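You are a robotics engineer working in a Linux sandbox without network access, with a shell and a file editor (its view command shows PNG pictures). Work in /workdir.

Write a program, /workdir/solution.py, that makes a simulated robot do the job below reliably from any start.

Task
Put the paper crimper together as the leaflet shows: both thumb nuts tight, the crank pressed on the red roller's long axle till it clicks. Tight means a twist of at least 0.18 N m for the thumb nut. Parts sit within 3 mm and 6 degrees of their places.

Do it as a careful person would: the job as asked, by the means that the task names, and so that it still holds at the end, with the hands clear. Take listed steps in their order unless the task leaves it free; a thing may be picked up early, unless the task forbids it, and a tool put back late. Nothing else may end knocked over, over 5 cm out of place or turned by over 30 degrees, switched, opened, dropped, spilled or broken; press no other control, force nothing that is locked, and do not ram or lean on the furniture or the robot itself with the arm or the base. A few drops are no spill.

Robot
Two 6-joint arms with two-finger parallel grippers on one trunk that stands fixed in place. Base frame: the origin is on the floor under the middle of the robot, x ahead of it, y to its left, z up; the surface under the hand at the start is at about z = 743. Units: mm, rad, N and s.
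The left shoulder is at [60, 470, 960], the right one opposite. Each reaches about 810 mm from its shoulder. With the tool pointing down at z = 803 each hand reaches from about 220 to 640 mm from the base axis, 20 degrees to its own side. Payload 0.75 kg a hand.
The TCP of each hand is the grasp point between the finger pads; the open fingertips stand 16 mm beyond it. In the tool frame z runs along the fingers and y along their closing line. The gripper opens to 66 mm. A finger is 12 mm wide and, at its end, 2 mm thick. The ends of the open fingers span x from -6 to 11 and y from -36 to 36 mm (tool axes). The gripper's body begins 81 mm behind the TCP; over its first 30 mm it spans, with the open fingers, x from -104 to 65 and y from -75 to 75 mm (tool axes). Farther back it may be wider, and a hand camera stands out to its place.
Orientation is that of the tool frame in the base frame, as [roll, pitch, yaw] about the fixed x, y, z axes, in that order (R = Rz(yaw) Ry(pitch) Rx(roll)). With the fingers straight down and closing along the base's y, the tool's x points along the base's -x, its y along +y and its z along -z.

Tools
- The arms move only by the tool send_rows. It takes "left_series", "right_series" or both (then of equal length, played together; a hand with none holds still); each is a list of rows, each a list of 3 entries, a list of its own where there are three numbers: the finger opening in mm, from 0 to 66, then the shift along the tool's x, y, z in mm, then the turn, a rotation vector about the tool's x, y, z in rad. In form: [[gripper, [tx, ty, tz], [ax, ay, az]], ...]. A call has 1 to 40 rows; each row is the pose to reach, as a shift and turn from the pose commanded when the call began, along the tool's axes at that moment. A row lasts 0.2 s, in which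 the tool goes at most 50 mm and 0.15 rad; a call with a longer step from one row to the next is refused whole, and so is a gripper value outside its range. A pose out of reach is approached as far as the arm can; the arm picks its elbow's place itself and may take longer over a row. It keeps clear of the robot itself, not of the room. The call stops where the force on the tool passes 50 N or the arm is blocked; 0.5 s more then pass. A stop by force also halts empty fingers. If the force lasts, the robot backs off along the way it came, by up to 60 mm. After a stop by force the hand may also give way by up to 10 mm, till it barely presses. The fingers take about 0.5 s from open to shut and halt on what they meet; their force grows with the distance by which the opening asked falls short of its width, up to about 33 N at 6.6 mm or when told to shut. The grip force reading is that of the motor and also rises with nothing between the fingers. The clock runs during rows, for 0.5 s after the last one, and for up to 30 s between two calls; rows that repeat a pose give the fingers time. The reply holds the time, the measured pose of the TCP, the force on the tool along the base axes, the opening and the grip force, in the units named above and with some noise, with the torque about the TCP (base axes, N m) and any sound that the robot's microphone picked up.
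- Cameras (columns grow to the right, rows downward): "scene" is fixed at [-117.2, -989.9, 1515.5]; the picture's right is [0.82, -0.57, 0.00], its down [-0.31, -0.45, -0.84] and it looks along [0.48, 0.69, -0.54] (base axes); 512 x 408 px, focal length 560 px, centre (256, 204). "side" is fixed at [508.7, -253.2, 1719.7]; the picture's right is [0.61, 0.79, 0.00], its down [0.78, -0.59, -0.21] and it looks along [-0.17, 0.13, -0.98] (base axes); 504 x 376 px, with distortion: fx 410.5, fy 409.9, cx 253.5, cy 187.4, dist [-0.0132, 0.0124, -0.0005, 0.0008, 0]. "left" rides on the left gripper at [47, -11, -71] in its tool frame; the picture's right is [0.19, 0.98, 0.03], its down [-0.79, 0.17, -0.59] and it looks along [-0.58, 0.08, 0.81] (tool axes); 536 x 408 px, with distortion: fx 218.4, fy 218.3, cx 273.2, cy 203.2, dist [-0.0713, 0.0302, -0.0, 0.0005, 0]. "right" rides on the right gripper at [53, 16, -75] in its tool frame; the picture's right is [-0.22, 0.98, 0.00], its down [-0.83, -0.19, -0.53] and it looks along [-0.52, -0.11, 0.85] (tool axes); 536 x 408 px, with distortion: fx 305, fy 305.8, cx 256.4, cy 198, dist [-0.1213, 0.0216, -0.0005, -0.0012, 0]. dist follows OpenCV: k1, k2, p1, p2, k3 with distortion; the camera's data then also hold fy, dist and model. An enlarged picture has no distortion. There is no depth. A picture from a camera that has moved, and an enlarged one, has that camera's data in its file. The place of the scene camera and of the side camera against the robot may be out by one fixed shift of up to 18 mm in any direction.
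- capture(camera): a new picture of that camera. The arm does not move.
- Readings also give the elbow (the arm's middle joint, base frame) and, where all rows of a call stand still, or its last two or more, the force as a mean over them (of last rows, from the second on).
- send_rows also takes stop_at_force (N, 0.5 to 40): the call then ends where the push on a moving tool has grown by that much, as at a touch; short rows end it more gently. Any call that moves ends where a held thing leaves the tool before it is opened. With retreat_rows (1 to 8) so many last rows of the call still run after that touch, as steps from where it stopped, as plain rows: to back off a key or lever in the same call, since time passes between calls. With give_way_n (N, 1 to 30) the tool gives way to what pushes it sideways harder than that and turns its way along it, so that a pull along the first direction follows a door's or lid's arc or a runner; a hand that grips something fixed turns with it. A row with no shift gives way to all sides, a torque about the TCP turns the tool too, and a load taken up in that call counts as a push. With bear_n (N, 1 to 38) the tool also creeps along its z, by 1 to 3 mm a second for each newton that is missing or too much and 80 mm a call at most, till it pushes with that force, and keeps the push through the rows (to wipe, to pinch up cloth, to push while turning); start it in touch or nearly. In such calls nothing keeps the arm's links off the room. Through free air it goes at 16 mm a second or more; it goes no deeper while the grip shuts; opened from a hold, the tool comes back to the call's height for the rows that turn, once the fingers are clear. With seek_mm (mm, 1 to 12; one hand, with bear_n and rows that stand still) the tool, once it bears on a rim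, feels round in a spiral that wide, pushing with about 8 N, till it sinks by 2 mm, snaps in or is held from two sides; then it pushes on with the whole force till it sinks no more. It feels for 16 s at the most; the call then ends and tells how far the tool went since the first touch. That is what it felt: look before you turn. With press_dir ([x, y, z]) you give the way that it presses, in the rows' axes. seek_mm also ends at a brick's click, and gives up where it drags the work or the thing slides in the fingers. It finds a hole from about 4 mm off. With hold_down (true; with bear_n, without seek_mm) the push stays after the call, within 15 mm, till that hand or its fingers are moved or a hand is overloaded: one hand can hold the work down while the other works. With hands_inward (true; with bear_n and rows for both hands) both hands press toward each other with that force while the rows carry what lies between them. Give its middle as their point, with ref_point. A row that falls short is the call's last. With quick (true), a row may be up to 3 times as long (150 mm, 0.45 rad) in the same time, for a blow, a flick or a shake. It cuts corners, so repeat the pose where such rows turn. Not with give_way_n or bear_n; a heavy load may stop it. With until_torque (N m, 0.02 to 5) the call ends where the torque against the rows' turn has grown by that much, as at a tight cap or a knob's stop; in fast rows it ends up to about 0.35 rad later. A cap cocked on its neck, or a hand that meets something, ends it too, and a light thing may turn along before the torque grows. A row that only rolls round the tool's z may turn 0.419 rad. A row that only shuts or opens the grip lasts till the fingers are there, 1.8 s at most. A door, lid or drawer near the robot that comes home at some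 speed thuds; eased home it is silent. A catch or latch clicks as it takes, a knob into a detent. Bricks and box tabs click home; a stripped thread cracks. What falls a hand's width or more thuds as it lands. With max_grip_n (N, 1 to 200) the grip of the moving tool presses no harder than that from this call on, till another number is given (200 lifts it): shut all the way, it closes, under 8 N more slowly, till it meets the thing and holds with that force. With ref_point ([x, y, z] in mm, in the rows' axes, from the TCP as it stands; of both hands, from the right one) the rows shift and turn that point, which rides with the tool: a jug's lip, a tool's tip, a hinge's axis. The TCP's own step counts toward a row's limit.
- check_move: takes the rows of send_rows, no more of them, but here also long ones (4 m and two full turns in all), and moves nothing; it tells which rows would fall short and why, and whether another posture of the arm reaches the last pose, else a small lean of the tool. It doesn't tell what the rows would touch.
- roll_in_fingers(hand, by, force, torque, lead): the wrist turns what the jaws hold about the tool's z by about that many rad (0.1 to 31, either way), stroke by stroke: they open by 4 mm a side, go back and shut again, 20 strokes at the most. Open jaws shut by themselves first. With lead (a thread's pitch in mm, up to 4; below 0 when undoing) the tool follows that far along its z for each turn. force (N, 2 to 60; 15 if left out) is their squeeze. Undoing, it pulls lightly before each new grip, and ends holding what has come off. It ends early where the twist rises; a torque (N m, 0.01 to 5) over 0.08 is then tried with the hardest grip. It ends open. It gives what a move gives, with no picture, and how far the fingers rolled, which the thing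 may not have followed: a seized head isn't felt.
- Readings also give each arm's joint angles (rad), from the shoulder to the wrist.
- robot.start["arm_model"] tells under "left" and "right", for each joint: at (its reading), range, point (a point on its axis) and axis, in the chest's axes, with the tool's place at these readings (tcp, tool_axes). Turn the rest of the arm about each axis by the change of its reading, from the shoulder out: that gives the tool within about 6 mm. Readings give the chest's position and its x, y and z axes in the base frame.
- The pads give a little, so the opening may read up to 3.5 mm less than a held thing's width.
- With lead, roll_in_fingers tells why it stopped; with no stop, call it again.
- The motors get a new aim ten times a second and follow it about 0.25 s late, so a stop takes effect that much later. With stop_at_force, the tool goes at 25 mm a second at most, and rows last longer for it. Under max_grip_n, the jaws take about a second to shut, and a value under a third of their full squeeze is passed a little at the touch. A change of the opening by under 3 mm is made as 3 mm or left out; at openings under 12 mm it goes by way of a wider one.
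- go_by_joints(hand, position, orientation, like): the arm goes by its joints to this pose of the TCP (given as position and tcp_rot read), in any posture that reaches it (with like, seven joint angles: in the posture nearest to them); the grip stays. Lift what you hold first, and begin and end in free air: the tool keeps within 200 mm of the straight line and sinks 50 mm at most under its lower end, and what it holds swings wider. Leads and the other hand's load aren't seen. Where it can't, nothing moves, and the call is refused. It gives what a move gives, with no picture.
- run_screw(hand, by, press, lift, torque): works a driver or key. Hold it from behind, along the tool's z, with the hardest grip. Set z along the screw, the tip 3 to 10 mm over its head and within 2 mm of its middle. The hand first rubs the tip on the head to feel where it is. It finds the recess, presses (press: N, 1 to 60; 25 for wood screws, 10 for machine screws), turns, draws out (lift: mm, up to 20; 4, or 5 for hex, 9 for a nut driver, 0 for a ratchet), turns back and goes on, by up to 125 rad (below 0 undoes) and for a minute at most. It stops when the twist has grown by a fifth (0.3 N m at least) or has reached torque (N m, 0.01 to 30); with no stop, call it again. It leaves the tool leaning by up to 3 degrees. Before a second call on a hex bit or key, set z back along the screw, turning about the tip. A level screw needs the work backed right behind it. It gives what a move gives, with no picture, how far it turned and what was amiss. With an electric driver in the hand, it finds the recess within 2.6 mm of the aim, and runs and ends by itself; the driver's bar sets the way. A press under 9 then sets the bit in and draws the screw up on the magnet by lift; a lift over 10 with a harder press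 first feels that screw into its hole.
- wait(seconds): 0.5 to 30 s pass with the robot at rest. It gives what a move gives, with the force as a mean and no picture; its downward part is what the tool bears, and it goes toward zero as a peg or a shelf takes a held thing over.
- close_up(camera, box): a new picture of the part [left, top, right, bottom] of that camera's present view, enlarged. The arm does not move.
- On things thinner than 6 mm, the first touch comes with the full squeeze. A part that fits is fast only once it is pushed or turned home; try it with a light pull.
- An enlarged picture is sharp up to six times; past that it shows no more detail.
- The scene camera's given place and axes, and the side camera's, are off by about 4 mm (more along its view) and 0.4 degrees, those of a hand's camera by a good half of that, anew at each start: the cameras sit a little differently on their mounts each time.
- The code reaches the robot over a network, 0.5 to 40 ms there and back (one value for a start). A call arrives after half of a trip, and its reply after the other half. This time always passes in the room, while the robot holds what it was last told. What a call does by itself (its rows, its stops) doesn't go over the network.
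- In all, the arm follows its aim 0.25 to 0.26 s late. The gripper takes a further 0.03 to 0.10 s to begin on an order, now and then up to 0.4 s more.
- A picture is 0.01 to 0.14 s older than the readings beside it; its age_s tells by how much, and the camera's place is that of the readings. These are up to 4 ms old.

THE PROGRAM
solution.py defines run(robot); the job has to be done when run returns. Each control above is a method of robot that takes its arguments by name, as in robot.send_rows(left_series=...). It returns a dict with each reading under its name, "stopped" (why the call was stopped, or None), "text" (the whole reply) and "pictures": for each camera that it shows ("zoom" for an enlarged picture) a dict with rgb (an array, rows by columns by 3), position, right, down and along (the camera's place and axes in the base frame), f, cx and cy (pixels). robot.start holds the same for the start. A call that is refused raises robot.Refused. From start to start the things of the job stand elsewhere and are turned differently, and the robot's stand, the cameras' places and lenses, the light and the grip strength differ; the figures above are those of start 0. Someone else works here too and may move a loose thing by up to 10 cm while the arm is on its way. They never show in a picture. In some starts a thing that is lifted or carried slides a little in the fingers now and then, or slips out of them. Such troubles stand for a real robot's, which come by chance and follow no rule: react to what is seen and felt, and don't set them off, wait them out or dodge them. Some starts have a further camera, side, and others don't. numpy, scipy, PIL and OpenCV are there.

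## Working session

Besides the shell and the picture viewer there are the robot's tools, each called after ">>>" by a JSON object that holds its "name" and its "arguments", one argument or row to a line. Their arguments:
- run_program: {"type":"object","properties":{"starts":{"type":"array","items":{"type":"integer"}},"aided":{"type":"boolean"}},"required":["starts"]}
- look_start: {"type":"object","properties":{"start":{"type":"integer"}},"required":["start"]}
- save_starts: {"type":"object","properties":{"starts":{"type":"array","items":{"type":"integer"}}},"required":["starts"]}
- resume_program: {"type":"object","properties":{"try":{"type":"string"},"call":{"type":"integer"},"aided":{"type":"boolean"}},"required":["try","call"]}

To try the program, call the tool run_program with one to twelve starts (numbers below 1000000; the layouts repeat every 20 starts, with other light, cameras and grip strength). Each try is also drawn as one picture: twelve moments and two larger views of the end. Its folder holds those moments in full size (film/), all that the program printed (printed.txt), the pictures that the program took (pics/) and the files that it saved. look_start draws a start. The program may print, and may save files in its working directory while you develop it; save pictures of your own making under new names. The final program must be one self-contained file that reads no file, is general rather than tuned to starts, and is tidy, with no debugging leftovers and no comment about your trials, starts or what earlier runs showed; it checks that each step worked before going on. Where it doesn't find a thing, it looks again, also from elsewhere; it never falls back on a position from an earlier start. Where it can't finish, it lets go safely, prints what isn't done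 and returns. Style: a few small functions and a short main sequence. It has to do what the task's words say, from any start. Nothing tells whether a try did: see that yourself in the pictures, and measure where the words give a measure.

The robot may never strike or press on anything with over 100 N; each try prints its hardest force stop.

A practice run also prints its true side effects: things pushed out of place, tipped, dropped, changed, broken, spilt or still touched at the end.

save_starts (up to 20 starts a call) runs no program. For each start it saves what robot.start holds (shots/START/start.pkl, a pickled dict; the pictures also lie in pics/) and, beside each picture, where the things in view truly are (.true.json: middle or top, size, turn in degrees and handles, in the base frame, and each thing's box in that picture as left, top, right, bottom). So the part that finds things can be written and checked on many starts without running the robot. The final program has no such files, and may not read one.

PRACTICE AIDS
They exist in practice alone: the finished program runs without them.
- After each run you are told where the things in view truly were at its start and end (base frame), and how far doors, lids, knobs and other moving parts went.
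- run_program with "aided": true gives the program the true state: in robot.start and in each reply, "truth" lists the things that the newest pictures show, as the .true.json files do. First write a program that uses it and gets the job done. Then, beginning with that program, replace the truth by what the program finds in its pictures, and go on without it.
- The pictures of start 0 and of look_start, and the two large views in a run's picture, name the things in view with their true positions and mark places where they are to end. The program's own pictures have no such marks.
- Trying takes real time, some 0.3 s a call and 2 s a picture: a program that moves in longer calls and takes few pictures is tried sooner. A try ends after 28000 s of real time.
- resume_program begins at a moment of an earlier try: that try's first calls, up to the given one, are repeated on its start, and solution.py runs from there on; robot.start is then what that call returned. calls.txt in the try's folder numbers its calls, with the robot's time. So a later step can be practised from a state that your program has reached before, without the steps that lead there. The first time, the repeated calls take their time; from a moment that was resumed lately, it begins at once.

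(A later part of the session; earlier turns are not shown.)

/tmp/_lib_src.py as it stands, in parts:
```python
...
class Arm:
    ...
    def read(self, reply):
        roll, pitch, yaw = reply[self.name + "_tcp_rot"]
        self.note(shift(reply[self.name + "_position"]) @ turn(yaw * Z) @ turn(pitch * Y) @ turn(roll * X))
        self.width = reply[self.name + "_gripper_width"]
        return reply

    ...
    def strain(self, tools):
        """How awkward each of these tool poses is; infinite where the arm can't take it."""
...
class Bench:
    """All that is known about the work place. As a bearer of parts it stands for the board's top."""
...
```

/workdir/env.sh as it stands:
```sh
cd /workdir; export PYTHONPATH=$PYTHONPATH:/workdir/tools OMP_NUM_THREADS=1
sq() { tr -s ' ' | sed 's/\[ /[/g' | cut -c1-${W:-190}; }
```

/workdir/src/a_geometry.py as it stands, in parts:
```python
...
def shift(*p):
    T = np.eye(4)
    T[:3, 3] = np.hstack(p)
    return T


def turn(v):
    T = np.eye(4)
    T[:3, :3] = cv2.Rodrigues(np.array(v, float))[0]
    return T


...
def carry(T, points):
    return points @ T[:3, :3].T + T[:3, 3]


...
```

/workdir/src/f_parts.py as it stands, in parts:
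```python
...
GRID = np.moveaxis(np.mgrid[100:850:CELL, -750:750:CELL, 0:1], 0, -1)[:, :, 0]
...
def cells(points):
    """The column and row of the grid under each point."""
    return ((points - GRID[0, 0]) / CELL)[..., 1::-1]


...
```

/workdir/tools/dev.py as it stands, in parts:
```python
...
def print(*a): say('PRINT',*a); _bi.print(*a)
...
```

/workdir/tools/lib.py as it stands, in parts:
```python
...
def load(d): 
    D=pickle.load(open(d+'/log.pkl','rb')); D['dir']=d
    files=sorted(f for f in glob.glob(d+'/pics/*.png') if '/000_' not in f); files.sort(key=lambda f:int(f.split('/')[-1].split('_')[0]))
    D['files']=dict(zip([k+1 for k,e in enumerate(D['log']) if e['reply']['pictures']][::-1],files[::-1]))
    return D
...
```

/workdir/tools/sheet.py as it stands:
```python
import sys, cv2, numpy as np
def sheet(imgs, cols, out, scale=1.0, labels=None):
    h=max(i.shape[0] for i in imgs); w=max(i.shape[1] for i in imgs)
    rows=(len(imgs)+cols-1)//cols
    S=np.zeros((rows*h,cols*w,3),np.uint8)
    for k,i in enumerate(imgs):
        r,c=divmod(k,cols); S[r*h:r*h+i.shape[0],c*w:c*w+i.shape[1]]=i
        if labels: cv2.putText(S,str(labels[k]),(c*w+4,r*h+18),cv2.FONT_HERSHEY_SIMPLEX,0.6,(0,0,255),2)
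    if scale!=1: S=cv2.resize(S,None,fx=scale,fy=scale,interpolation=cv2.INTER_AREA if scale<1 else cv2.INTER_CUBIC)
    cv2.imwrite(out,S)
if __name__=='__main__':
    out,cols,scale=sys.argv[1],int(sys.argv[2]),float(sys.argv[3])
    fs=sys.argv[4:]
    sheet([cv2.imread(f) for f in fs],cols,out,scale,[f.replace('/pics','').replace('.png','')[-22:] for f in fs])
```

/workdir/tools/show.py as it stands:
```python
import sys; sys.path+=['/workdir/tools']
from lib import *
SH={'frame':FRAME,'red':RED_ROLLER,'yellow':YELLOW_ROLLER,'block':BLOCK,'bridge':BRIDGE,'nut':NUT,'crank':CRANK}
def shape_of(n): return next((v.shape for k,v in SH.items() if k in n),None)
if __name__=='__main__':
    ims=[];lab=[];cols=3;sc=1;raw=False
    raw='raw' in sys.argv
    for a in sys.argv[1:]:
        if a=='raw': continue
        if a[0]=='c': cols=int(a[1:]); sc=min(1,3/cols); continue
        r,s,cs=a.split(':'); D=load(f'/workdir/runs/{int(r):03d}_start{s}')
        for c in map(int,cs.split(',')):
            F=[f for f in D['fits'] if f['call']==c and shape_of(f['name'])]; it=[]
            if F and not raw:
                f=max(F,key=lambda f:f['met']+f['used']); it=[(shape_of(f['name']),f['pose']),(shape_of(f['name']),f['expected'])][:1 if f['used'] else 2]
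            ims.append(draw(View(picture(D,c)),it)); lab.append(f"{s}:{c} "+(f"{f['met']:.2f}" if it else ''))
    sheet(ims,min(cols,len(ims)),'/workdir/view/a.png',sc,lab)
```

```bash
. /workdir/env.sh; cat exp/common.py; echo -------; cat exp/e8.py; echo ------; cat exp/e9.py
```

```text
DOWN=np.diag([-1.,1,-1,1]); DEG=np.array([1,1,1,57.3,57.3,57.3])
def hand_at(arm,p,roll=0,lean=0,side=0):
    az=heading(p-arm.shoulder)
    return shift(p)@turn(az*Z)@turn(-lean*Y)@turn(side*X)@turn(roll*Z)@DOWN
def travel(b,arm,T):
    q=arm.angles(T) if T.ndim==2 else T
    return arm.move(*route(b,arm,q))
def park(b,arm): travel(b,arm,arm.home)
def gaze(b,arm,target,roll,want,dist):
    best=None
    sight=unit(np.array([-30,0,100.])+np.array([0,-1,0])*arm.eye()[1,3])
    for lean in np.arange(-.3,1.0,.1):
        for d in(dist,dist+50,dist+100):
            R=hand_at(arm,target,roll,lean,want[1]); T=R@shift(-sight*d-arm.eye()[:3,3])
            P=carry(T,arm.shape().corners)
            if arm.strain(T)<99 and P[:,2].min()>915 and P[P[:,2]<1030][:,0].max(initial=0)<620:
                c=abs(lean-want[0])+(d-dist)/400
                if best is None or c<best[0]: best=c,T
    if best: travel(b,arm,best[1])
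    return bool(best)
def setup(b,names=None):
    say('true s',truth('board')['size'][0]/840,'top',truth('frame')['foot_top_z'])
    T0=list(b.robot.start['truth']); t=np.array(truth('frame')['centre'])
    todo=[]
    for w,ps in(('red',[b.red]),('yellow',[b.yellow]),('bridge',[b.bridge]),('bearing',b.blocks),('nut',b.nuts),('crank',[b.crank])):
        todo+=list(zip(ps,[np.array(x['centre']) for x in T0 if w in x['name']]))
    for arm in b.arms: arm.move(arm.home)
    for arm in b.arms:
        say('calibrate',b.calibrate(arm))
        for k,(roll,want,dist) in enumerate(((0,(0,0),330),(1.3,(.3,.2),260),(-1.3,(.2,-.3),260))):
            if not gaze(b,arm,t if k==0 else carry(b.frame.pose(),50*Z),roll,want,dist): say('no gaze'); continue
            if k==0:
                old=(b.frame.offset,) if b.frame.bearer else None
                if old: lay=b.lay; b.lay=lambda *a:None
                say('examine',b.examine(arm,b.frame,t-30*Z,50))
                if old: b.lay=lay
            else: b.track(arm,b.frame)
        mine=[(p,c) for p,c in todo if (c[1]>0)==(arm is b.left)]
        gaze(b,arm,np.mean([c for p,c in mine],0),0,(0,0),350)
        for p,c in mine:
            if not b.examine(arm,p,c,25):
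                gaze(b,arm,c,0,(0,0),250); say('again',p.name,b.examine(arm,p,c,25))
        park(b,arm)
def direct(b,part,goals,arms=None,flat=False):
    G,W=grasps(b,part); P=part.pose(); C=[]; tried=[]
    if flat: G=G@shift(PAD[0]*X)
    for arm in arms or b.arms:
        c0=arm.strain(P@G)
        for g in goals:
            c=c0+arm.strain(g@G)+np.abs((G@shift(PAD))[:,0,3])/40*(part is not b.frame)
            if flat: c=c+np.where((g@G)[:,2,2]>-.999,np.inf,0)
            C+=[(c[k],arm,k,g) for k in np.flatnonzero(c<99)]
    for c,arm,k,g in sorted(C,key=lambda r:r[0])[:300]:
        scene=b.bodies(arm,part)+b.walls()[:1]
        r=[room(b,arm,T@G[k],W[k]+e,scene) for T,e in((P,JAW_ROOM),(g,4))]
        tried.append((arm.name,round(c,2),np.round(r,1)))
        if r[0]>3 and r[1]>(-1 if part in(b.red,b.yellow,b.frame) else 0):
            say('plan',part.name,arm.name,'cost',round(c,2),'room',np.array(r),arm.angles(P@G[k]),arm.angles(g@G[k])); return arm,G[k],W[k],g
    say(tried[:12]); raise Exception('no plan '+part.name)
def glide(arm,T,pace=.3,**k):
    """straight to T, keeping the present lead of the aim"""
    now=arm.pose(); g=gap(now,T); n=int(max(norm(g[:3])/44,norm(g[3:])/.14)/pace)+1; lead=arm.aim-arm.q
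    ok=arm.send([arm.angles(nudged(now,g*u))+lead for u in np.linspace(0,1,n+1)[1:]],**k)
    return ok
def miss(arm,T):
    A=arm.pose(); return np.r_[A[:3,3]-T[:3,3],turn_vector(A@inv(T))]*DEG
def force(arm): return np.array(_G['last'].get(arm.name+'_force',[0,0,0]))
def pick(b,arm,part,g,w,grip=200,lift=50):
    arm.opening=OPEN
    travel(b,arm,part.pose()@g@shift(-60*Z))
    if not b.track(arm,part): 
        say('moved?',b.examine(arm,part,part.pose()[:3,3],110)); travel(b,arm,part.pose()@g@shift(-60*Z)); b.track(arm,part)
    arm.opening=w+JAW_ROOM
    for d in(25,6,0):
        T=part.pose()@g; T=shift(Z*max(0,b.pose()[2,3]+2.5-carry(T,arm.shape().corners)[:,2].min()))@T@shift(-d*Z)
        arm.move(arm.angles(T),pace=.4) if d==25 else glide(arm,T,.2)
        say('down',d,miss(arm,T),force(arm))
        if d==25: b.track(arm,part)
    arm.grip(0,max_grip_n=grip); say('grip',arm.width,'of',w,_G['last'][arm.name+'_grip_force'])
    part.pass_to(arm,doubt(1,.03)); b.track(arm,part)
    if not lift: return
    arm.move(arm.angles(shift(lift*Z)@arm.pose()),pace=.4); say('lifted',arm.width,force(arm)); b.track(arm,part)
    say('in hand',gap(inv(g),inv(arm.pose())@part.pose())*DEG)
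def tool_for(arm,part,goal): return goal@inv(part.pose())@arm.pose()
def put(b,arm,part,goal,w):
    travel(b,arm,tool_for(arm,part,shift(40*Z)@goal)); b.track(arm,part)
    for d in(12,3,-1):
        T=tool_for(arm,part,shift(d*Z)@goal); arm.move(arm.angles(T),pace=.3) if d==12 else glide(arm,T,.15); say('put',d,miss(arm,T),force(arm))
    arm.grip(w+JAW_ROOM); b.lay(part,part.pose()); part.assume(b,part.pose(),level_doubt(part.pose(),3,.2,.05,.002))
    arm.move(arm.angles(arm.pose()@shift(-60*Z)),pace=.5); b.track(arm,part)
-------
E6=np.eye(6)[5]
def mz(arm): return _G['last'][arm.name+'_moment'][2]
def tr(word,p): t=truth(word,p); return t['centre'],t['yaw']
def roll(arm,by,step=.41,**k): return arm.send([arm.aim+u*E6 for u in np.linspace(0,by,int(abs(by)/step)+2)[1:]],**k)
def crank(b):
    s=b.scale(); F=b.frame.pose(); arm=b.left; p=b.crank
    seats=[shift(88,0,RED_Z)@turn(a*X) for a in around(24)]
    goals=[F@placed(T,T[:3,3]*s) for T in seats]
    try: direct(b,p,goals,[arm])
    except Exception:
        P=p.pose(); yaw=heading(P[:3,0]); to=placed(turn((1.9-yaw)*Z)@P,np.array([440,260,P[2,3]]))
        _,g,w,_=direct(b,p,[to],[arm]); pick(b,arm,p,g,w); put(b,arm,p,to,w)
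    _,g,w,goal=direct(b,p,goals,[arm]); seat=inv(F)@goal; pick(b,arm,p,g,w)
    goal=lambda h: b.frame.pose()@shift(h*X)@seat
    err=lambda: gap(b.frame.pose()@placed(np.eye(4),seat[:3,3]),p.pose()@inv(placed(seat,0*Z)))*DEG
    travel(b,arm,tool_for(arm,p,goal(55))); b.track(arm,p); b.track(arm,b.frame); b.red.loosen(doubt(1,.003)); b.track(arm,b.red)
    for h in(38,28,22,19):
        glide(arm,tool_for(arm,p,goal(h)),.15); say('at',h,err(),force(arm))
        if h==28: b.track(arm,p); b.track(arm,b.frame); b.track(arm,b.red)
    snap('crank',seat=seat)
    for h in(15,11,7,3,-1,-6,-12,-20):
        glide(arm,tool_for(arm,p,goal(h)),.1,free=False); say('in',h,err(),force(arm),tr('crank',0*Z),tr('frame',0*Z),tr('red',0*Z))
        if 'click' in _G['last']['text']: break
    b.track(arm,p); b.track(arm,b.frame)
def run(robot):
    b,k=restore(robot); arm=getattr(b,k['arm']); nut=b.parts[k['nut']]; p=nut.pose()[:3,3]
    arm.send([arm.aim+(0,.002,0,0,0,0)],stop_at_force=.5)
    for n in range(12):
        done=roll(arm,2.4-arm.aim[5],until_torque=.12); say('stroke',n,arm.q[5],mz(arm),force(arm),tr('nut',p),tr('frame',p),_G['last']['time_s'])
        arm.grip(38)
        if n==0: nut.assume(b.frame,b.frame.pose()@shift(4*Z)@k['seat'],level_doubt(np.eye(4),.1,2,0,.001)); arm.lead=arm.aim-arm.q
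        roll(arm,-2.4-arm.aim[5]); nut.loosen(level_doubt(np.eye(4),0,1,0,0)); b.track(arm,nut); say('gap',gap(b.frame.pose()@k['seat'],nut.pose())[:3])
        T=placed(swing(arm.pose()[:3,2],-Z)@arm.pose(),nut.pose()[:3,3]+12*Z); say('miss',miss(arm,T))
        if norm(miss(arm,T)[:3])>1.2: glide(arm,T); say('miss',miss(arm,T))
        arm.grip(0)
        if not done: break
    for n in range(14):
        roll(arm,.1,.05); say('tighten',arm.q[5],arm.aim[5]-arm.q[5],mz(arm),tr('nut',p),tr('frame',p))
    for n in range(8):
        roll(arm,-.04,.02); say('undo',arm.q[5],arm.aim[5]-arm.q[5],mz(arm),tr('nut',p),tr('frame',p))
    roll(arm,1,.04,until_torque=.3); say('again',mz(arm),tr('nut',p))
    arm.grip(45); glide(arm,shift(50*Z)@arm.pose(),.4); b.frame.loosen(level_doubt(np.eye(4),20,0,.3,0)); b.track(arm,b.frame); park(b,arm); snap('nuts')
    b.left.lead=WEIGHT.copy()
    crank(b)
------
def tr(word): t=truth(word); return t and (t['centre'],t['yaw'],t['tilt'])
def peek(b,arm,p):
    x,P=b.belief.x.copy(),b.belief.P.copy(); b.track(arm,p); b.belief.x,b.belief.P=x,P
def run(robot):
    b,k=restore(robot); s=b.scale(); F=b.frame.pose(); arm=b.left; p=b.crank; o=b.right; arm.lead=WEIGHT.copy()
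    for roll,want in((0,(0,0)),(1.5,(.3,.3)),(-1.5,(.3,-.3)),(2.6,(.2,0))):
        if gaze(b,arm,p.pose()[:3,3],roll,want,200): b.track(arm,p)
    goals=[F@shift(88*s,0,RED_Z*s)@turn(a*X) for a in around(24)]
    for n in range(3):
        _,g,w,goal=direct(b,p,goals,[arm]); seat=inv(F)@goal
        t=b.track; b.track=lambda a,q: t(a,q) if q.bearer is not a else True
        pick(b,arm,p,g,w); b.track=t
        P=inv(arm.pose())@p.pose(); say('y',P[1,3],P[1,0]); P=placed(swing(P[:3,0],unit(P[:3,0]*(1,0,1)))@P,P[:3,3]*(1,0,1)); p.assume(arm,arm.pose()@P,doubt(.5,.01))
        peek(b,arm,p)
        goal=lambda h: b.frame.pose()@shift(h*X)@seat
        err=lambda: gap(b.frame.pose()@placed(np.eye(4),seat[:3,3]),p.pose()@inv(placed(seat,0*Z)))*DEG
        if n==0:
            top=carry(b.sized(b.frame.pose()),np.array([-30,0,POST_TOP+8.2])); T=hand_at(o,top,0,.15)@shift(-16*Z)
            o.opening=0; travel(b,o,shift(30*Z)@T); b.track(o,b.frame); glide(o,shift(10*Z)@T); glide(o,shift(-2*Z)@T,free=False)
            still(o,8,bear_n=25,hold_down=True,press_dir=(-o.pose()[2,:3]).tolist())
        if travel(b,arm,tool_for(arm,p,goal(55))): break
        say('lost at',p.pose()[:3,3]); b.lay(p,p.pose()); arm.grip(OPEN); gaze(b,arm,p.pose()[:3,3],0,(0,0),250); b.examine(arm,p,p.pose()[:3,3],80)
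    b.frame.loosen(level_doubt(F,2,0,.02,0)); b.track(arm,b.frame); b.red.loosen(doubt(1,.003)); b.track(arm,b.red)
    for h in(38,28,22,19):
        glide(arm,tool_for(arm,p,goal(h)),.15); say('at',h,err(),force(arm),force(o))
        if h==28: peek(b,arm,p); b.track(arm,b.frame); b.track(arm,b.red)
    snap('crank',seat=seat)
    for h in(15,11):
        glide(arm,tool_for(arm,p,goal(h)),.1,free=False); say('in',h,err(),force(arm),tr('crank'),tr('frame'),tr('red'))
    d=((inv(arm.pose())@b.frame.pose())[:3,:3]@-X).tolist()
    still(arm,bear_n=12,seek_mm=5,press_dir=d); say('sought',err(),force(o),tr('crank'),tr('frame'),tr('red'))
    for f in(16,20,25,32):
        if 'click' in _G['last']['text'] or err()[0]<-10: break
        still(arm,6,bear_n=f,press_dir=d); say('pushed',f,err(),force(o),tr('crank'),tr('frame'),tr('red'))
    peek(b,arm,p); peek(b,arm,b.frame)
```

```bash
. /workdir/env.sh; W=130 tools/lg 17 65 60 200 | grep -v "examine bridge" | head -70
```

```text
[60] examine first nut [268. -78. 754.] 0.14 1.00
[61] examine second nut [655. 118. 754.] 0.30 1.00
[62] examine second nut [680. -242. 754.] 0.28 1.00
[63] examine second nut [268. -78. 754.] 0.16 1.00
[65] saw frame met 0.76 shown 0.97 chi 2 off [5.2 3.1 2.5 0.7 0.2 0.1]
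[67] saw frame met 0.77 shown 1.00 chi 0 off [0.1 -0. -0. -0.1 -0.1 -0.]
[69] saw frame met 0.81 shown 1.00 chi 1 off [0.2 0.2 1.6 0. -0.2 0.]
[72] saw frame met 0.80 shown 0.85 chi 2 off [7.8 2.5 -4.3 -0.7 -1.4 -0.7]
[74] saw frame met 0.84 shown 0.93 chi 0 off [0.3 -0.7 0.1 -0.2 -0.1 0.]
[76] saw frame met 0.82 shown 1.00 chi 2 off [0.7 -0.4 -0.9 -0. 0. -0.2]
[81] examine crank [465. 315. 753.] 0.15 0.57
[82] examine crank [508. 308. 753.] 0.17 0.34
[83] examine crank [532. 155. 753.] 0.16 0.57
[84] examine first nut [345. 230. 753.] 0.09 0.87
[85] examine first nut [462. 315. 753.] 0.14 1.00
[86] examine first nut [360. 282. 753.] 0.09 1.00
[87] examine second nut [345. 230. 753.] 0.10 0.88
[88] examine second nut [462. 315. 753.] 0.14 1.00
[89] examine second nut [360. 282. 753.] 0.10 1.00
[95] examine crank [635. 118. 753.] 0.84 0.25
[96] examine crank [490. -368. 753.] 0.26 0.44
[97] examine crank [678. 265. 753.] 0.14 1.00
[98] examine first nut [465. -335. 753.] 0.61 1.00
[99] examine first nut [325. -355. 753.] 0.66 0.85
[100] examine first nut [352. 225. 753.] 0.21 1.00
[101] examine second nut [465. -335. 753.] 0.59 1.00
[102] examine second nut [325. -355. 753.] 0.66 0.84
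[102] saw nut met 0.66 shown 0.84 chi 4 off [-0. 0. 14.8 -1.4 0.1 -0.]
[108] examine crank [635. 120. 753.] 0.57 1.00
[109] examine crank [615. 85. 753.] 0.31 1.00
[110] examine crank [550. 292. 753.] 0.12 1.00
[111] examine first nut [318. 85. 753.] 0.22 1.00
[112] examine first nut [305. 40. 753.] 0.23 0.96
[113] examine first nut [635. 120. 753.] 0.16 1.00
[118] examine crank [645. 122. 753.] 0.73 1.00
[118] saw crank met 0.73 shown 1.00 chi 0 off [0. 0. 3. -0.2 0.1 0.]
[119] examine first nut [642. -175. 753.] 0.25 0.44
[120] examine first nut [540. 298. 753.] 0.10 1.00
[121] examine first nut [575. 288. 753.] 0.11 1.00
[125] saw bridge met 0.87 shown 0.75 chi 1 off [-0. 0. 4.9 -1.4 0.4 -0.]
[126] examine first nut [462. -340. 753.] 0.63 1.00
[127] examine first nut [220. -288. 753.] 0.13 1.00
[128] examine first nut [325. -362. 753.] 0.74 0.94
[128] saw nut met 0.74 shown 0.94 chi 1 off [-0. -0. 4.4 -0.2 1. 0.]
[134] SNAP survey 134
[136] saw block met 0.84 shown 1.00 chi 5 off [-0.5 1.9 2.3 0.2 -0.9 0.3]
[137] examine first block [449. -401. 758.] 0.82 1.00
[140] saw block met 0.86 shown 1.00 chi 2 off [-0.1 -1. -0.4 0.5 -0.1 0.3]
[141] examine second block [329. 30. 747.] 0.86 1.00
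[144] saw nut met 0.67 shown 1.00 chi 2 off [-0.8 -1.5 -1.3 0. -0.3 15.1]
[145] examine first nut [322. -362. 757.] 0.67 1.00
[147] MISSED False second nut by right ['0.09/1.00', '0.06/1.00', '0.25/0.86']
[148] examine second nut [329. -336. 760.] 0.06 1.00
[151] saw crank met 0.66 shown 1.00 chi 1 off [1.6 -0.2 -2.1 0.5 0.9 0.]
[152] examine crank [634. 120. 756.] 0.67 1.00
[152] SNAP close 152
[152] cpu 52.54
```

View /workdir/start0/pics/000_scene.png

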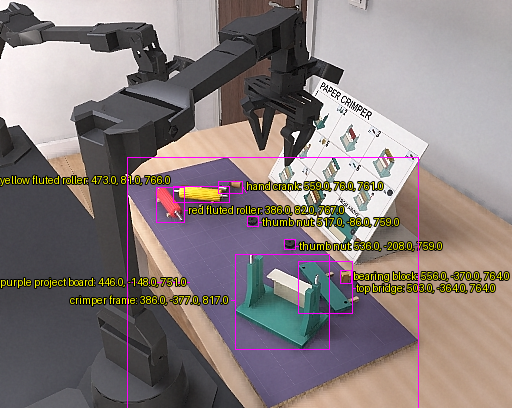

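```bash
. /workdir/env.sh; python tools/show.py 17:65:94,98,102,124,126,128; W=130 tools/lg 17 65 0 60 | grep -v "examine" | head -30
```

```text
[5] saw other met 0.90 shown 0.46 chi 2 off [0. -1.9 -2.5 0.1 -0.1 0.1]
[6] saw other met 0.90 shown 0.47 chi 1 off [-1.3 2.3 -1.2 0. 0. -0.1]
[10] saw red roller met 0.74 shown 0.72 chi 0 off [0. 0. -1.1 0.1 -0. -0.]
[36] saw block met 0.81 shown 1.00 chi 1 off [-0. -0. -6.8 -2.7 -0.1 0.]
[48] saw frame met 0.74 shown 0.98 chi 1 off [0. 0. -1.5 0.6 -1.3 0.]
[49] saw yellow roller met 0.79 shown 0.98 chi 2 off [0. -0. 7.3 -3.3 1.4 -0.]
[57] saw block met 0.71 shown 0.98 chi 3 off [-9.9 0. 0. 0. -0.4 -0.5]
```

View /workdir/view/a.png

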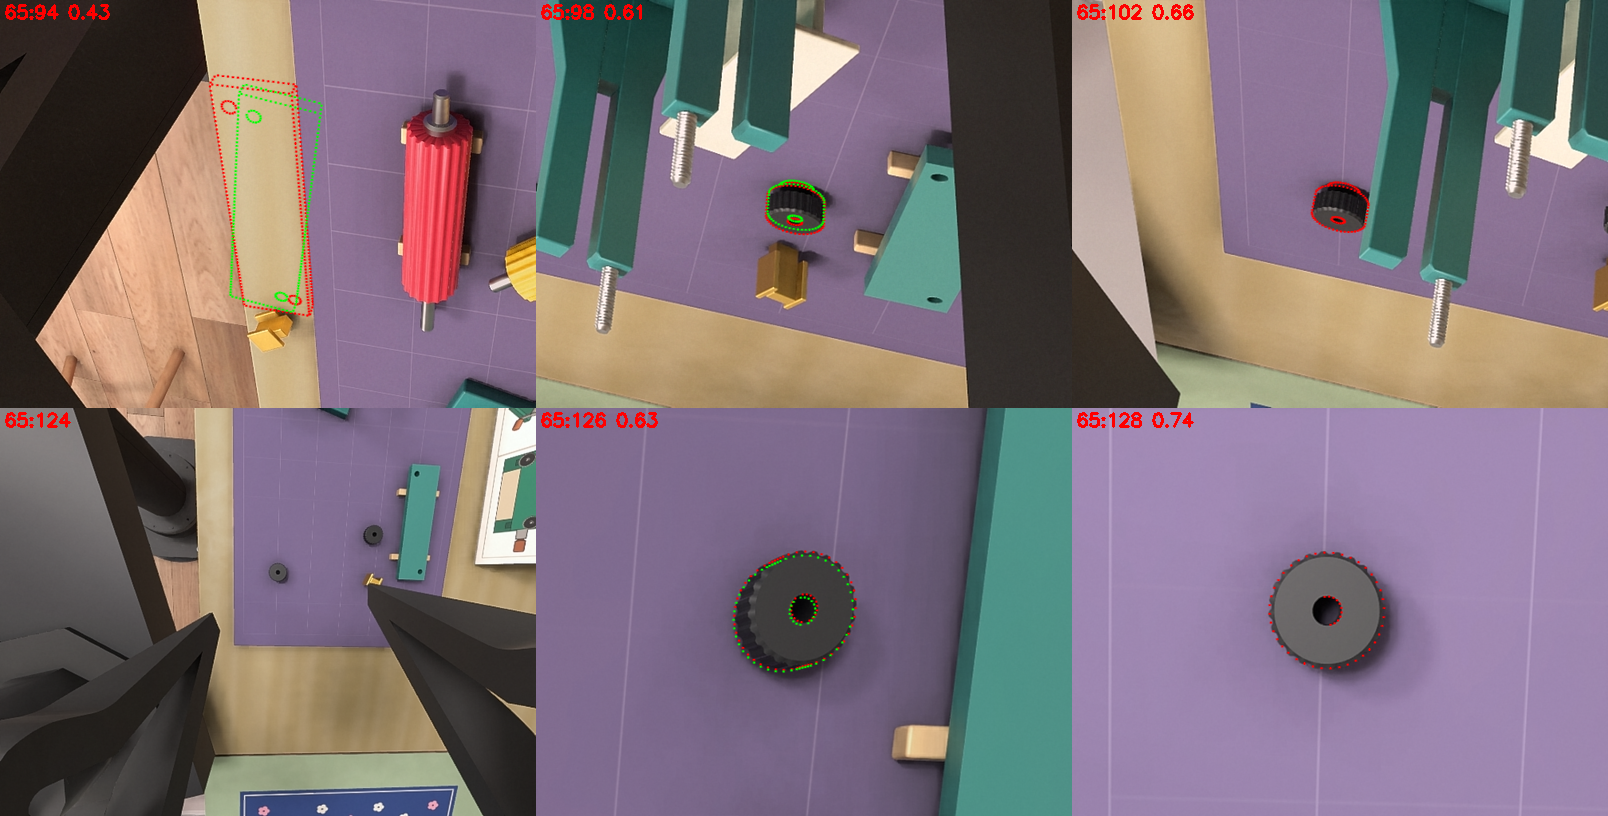

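```bash
. /workdir/env.sh; cat > tools/off.py <<'E'
from lib import *
import zlib
def bench_from(path):
    S=pickle.loads(zlib.decompress(open(path,'rb').read())); robot=SimpleNamespace(start=S['start'])
    b=Bench(robot); own=[b.board]+b.arms+b.parts; b.belief.x,b.belief.P=S['x'],S['P']
    for a,v in zip(b.arms,S['arms']): vars(a).update(v)
    for p,(k,o,f,*r) in zip(b.parts,S['parts']): p.bearer,p.offset,p.found=own[k],o,f
    vars(b.board).update(S['board']); b.left,b.right=b.arms; return b
def board_picture(b,extra=()):
    im=np.zeros(GRID.shape[:2]+(3,),np.uint8); im[b.board.inside>0]=(60,60,60); im[b.board.bare]=(160,90,120)
    for col,bodies in (((0,255,0),b.bodies(*b.arms)),((0,200,255),extra)):
        for shape,pose in bodies: cv2.polylines(im,[cv2.convexHull(np.int32(cells(carry(pose,shape.corners)).round()))],True,col)
    return np.ascontiguousarray(im[30:250,60:540][::-1,::-1])
E
cat > exp/t17.py <<'E'
from off import *
b=bench_from('runs/017_start65/snap_close.pkl'); a=b.left; b.belief.x[a.offsets]=0
print(a.lengths)
for z in (765,815,870,895,930):
    out=[]
    for lean in (-.5,0,.17,.35,.52,.7):
        r=np.arange(150,900,5.); T=np.array([shift(a.shoulder[0]+x,a.shoulder[1],z)@turn((np.pi-lean)*Y) for x in r]); s=a.strain(T)-(lean/.5)**2
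        ok=r[s<99]; good=r[s<.5]; out.append((lean,int(ok.min(initial=999)),int(good.max(initial=0)),int(ok.max(initial=0))))
    print(z,out)
import json
for n in range(20):
    T={}
    for f in glob.glob(f'shots/{n}/pics/*.true.json')+glob.glob(f'shots/{n}/*.true.json'):
        J=json.load(open(f)); J=J if isinstance(J,list) else J['things']
        for t in J: T[(t['name'],tuple(np.round(t['centre'][:2])))]=t
    o=[]
    for (nm,c),t in T.items():
        d=[norm(np.array(c)-x.shoulder[:2]) for x in b.arms]
        if min(d)>575 and not any(w in nm for w in('board','leaflet','frame')): o.append(f"{nm.split()[-1]}({c[0]:.0f},{c[1]:.0f}) {min(d):.0f}")
    print(n,*o)
cv2.imwrite('view/a.png',cv2.resize(board_picture(b),None,fx=2,fy=2))
E
python exp/t17.py
```

```text
[305.87 299.94 199.73]
765 [(-0.5, 150, 475, 490), (0, 265, 575, 590), (0.17, 390, 605, 620), (0.35, 515, 640, 655), (0.52, 615, 670, 685), (0.7, 700, 700, 705)]
815 [(-0.5, 150, 475, 490), (0, 185, 570, 585), (0.17, 290, 605, 620), (0.35, 460, 640, 655), (0.52, 580, 670, 685), (0.7, 680, 700, 715)]
870 [(-0.5, 150, 470, 485), (0, 160, 560, 580), (0.17, 195, 595, 610), (0.35, 235, 635, 650), (0.52, 520, 665, 680), (0.7, 650, 700, 715)]
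895 [(-0.5, 150, 465, 480), (0, 150, 555, 570), (0.17, 175, 590, 605), (0.35, 220, 630, 645), (0.52, 475, 660, 675), (0.7, 625, 695, 710)]
930 [(-0.5, 150, 460, 465), (0, 150, 545, 565), (0.17, 150, 580, 600), (0.35, 180, 620, 635), (0.52, 230, 655, 670), (0.7, 590, 690, 705)]
0 nut(517,-86) 597 crank(559,76) 636
1 block(578,14) 690 bridge(600,-127) 640 nut(632,-76) 695
2 block(541,-27) 654
3 bridge(593,-142) 626
4 block(561,-1) 686
5 roller(541,116) 597 crank(626,106) 673
6 crank(518,84) 599
7 bridge(595,-228) 587 nut(590,-108) 642
8 block(589,-196) 596 block(506,-51) 612
9
10 nut(571,-29) 675 crank(628,154) 650
11 block(440,-4) 601 block(645,-230) 632 bridge(584,-215) 583
12 nut(544,64) 632 nut(516,-76) 603
13 bridge(570,-178) 588 nut(560,-46) 656 cloth(651,-795) 674
14 bridge(549,-149) 585
15
16 crank(448,-18) 596
17 block(497,-56) 602 nut(605,-228) 596 nut(578,10) 693
18 block(610,15) 714 block(565,-14) 680 crank(623,183) 632
19 block(463,-12) 610 nut(568,-118) 618
```

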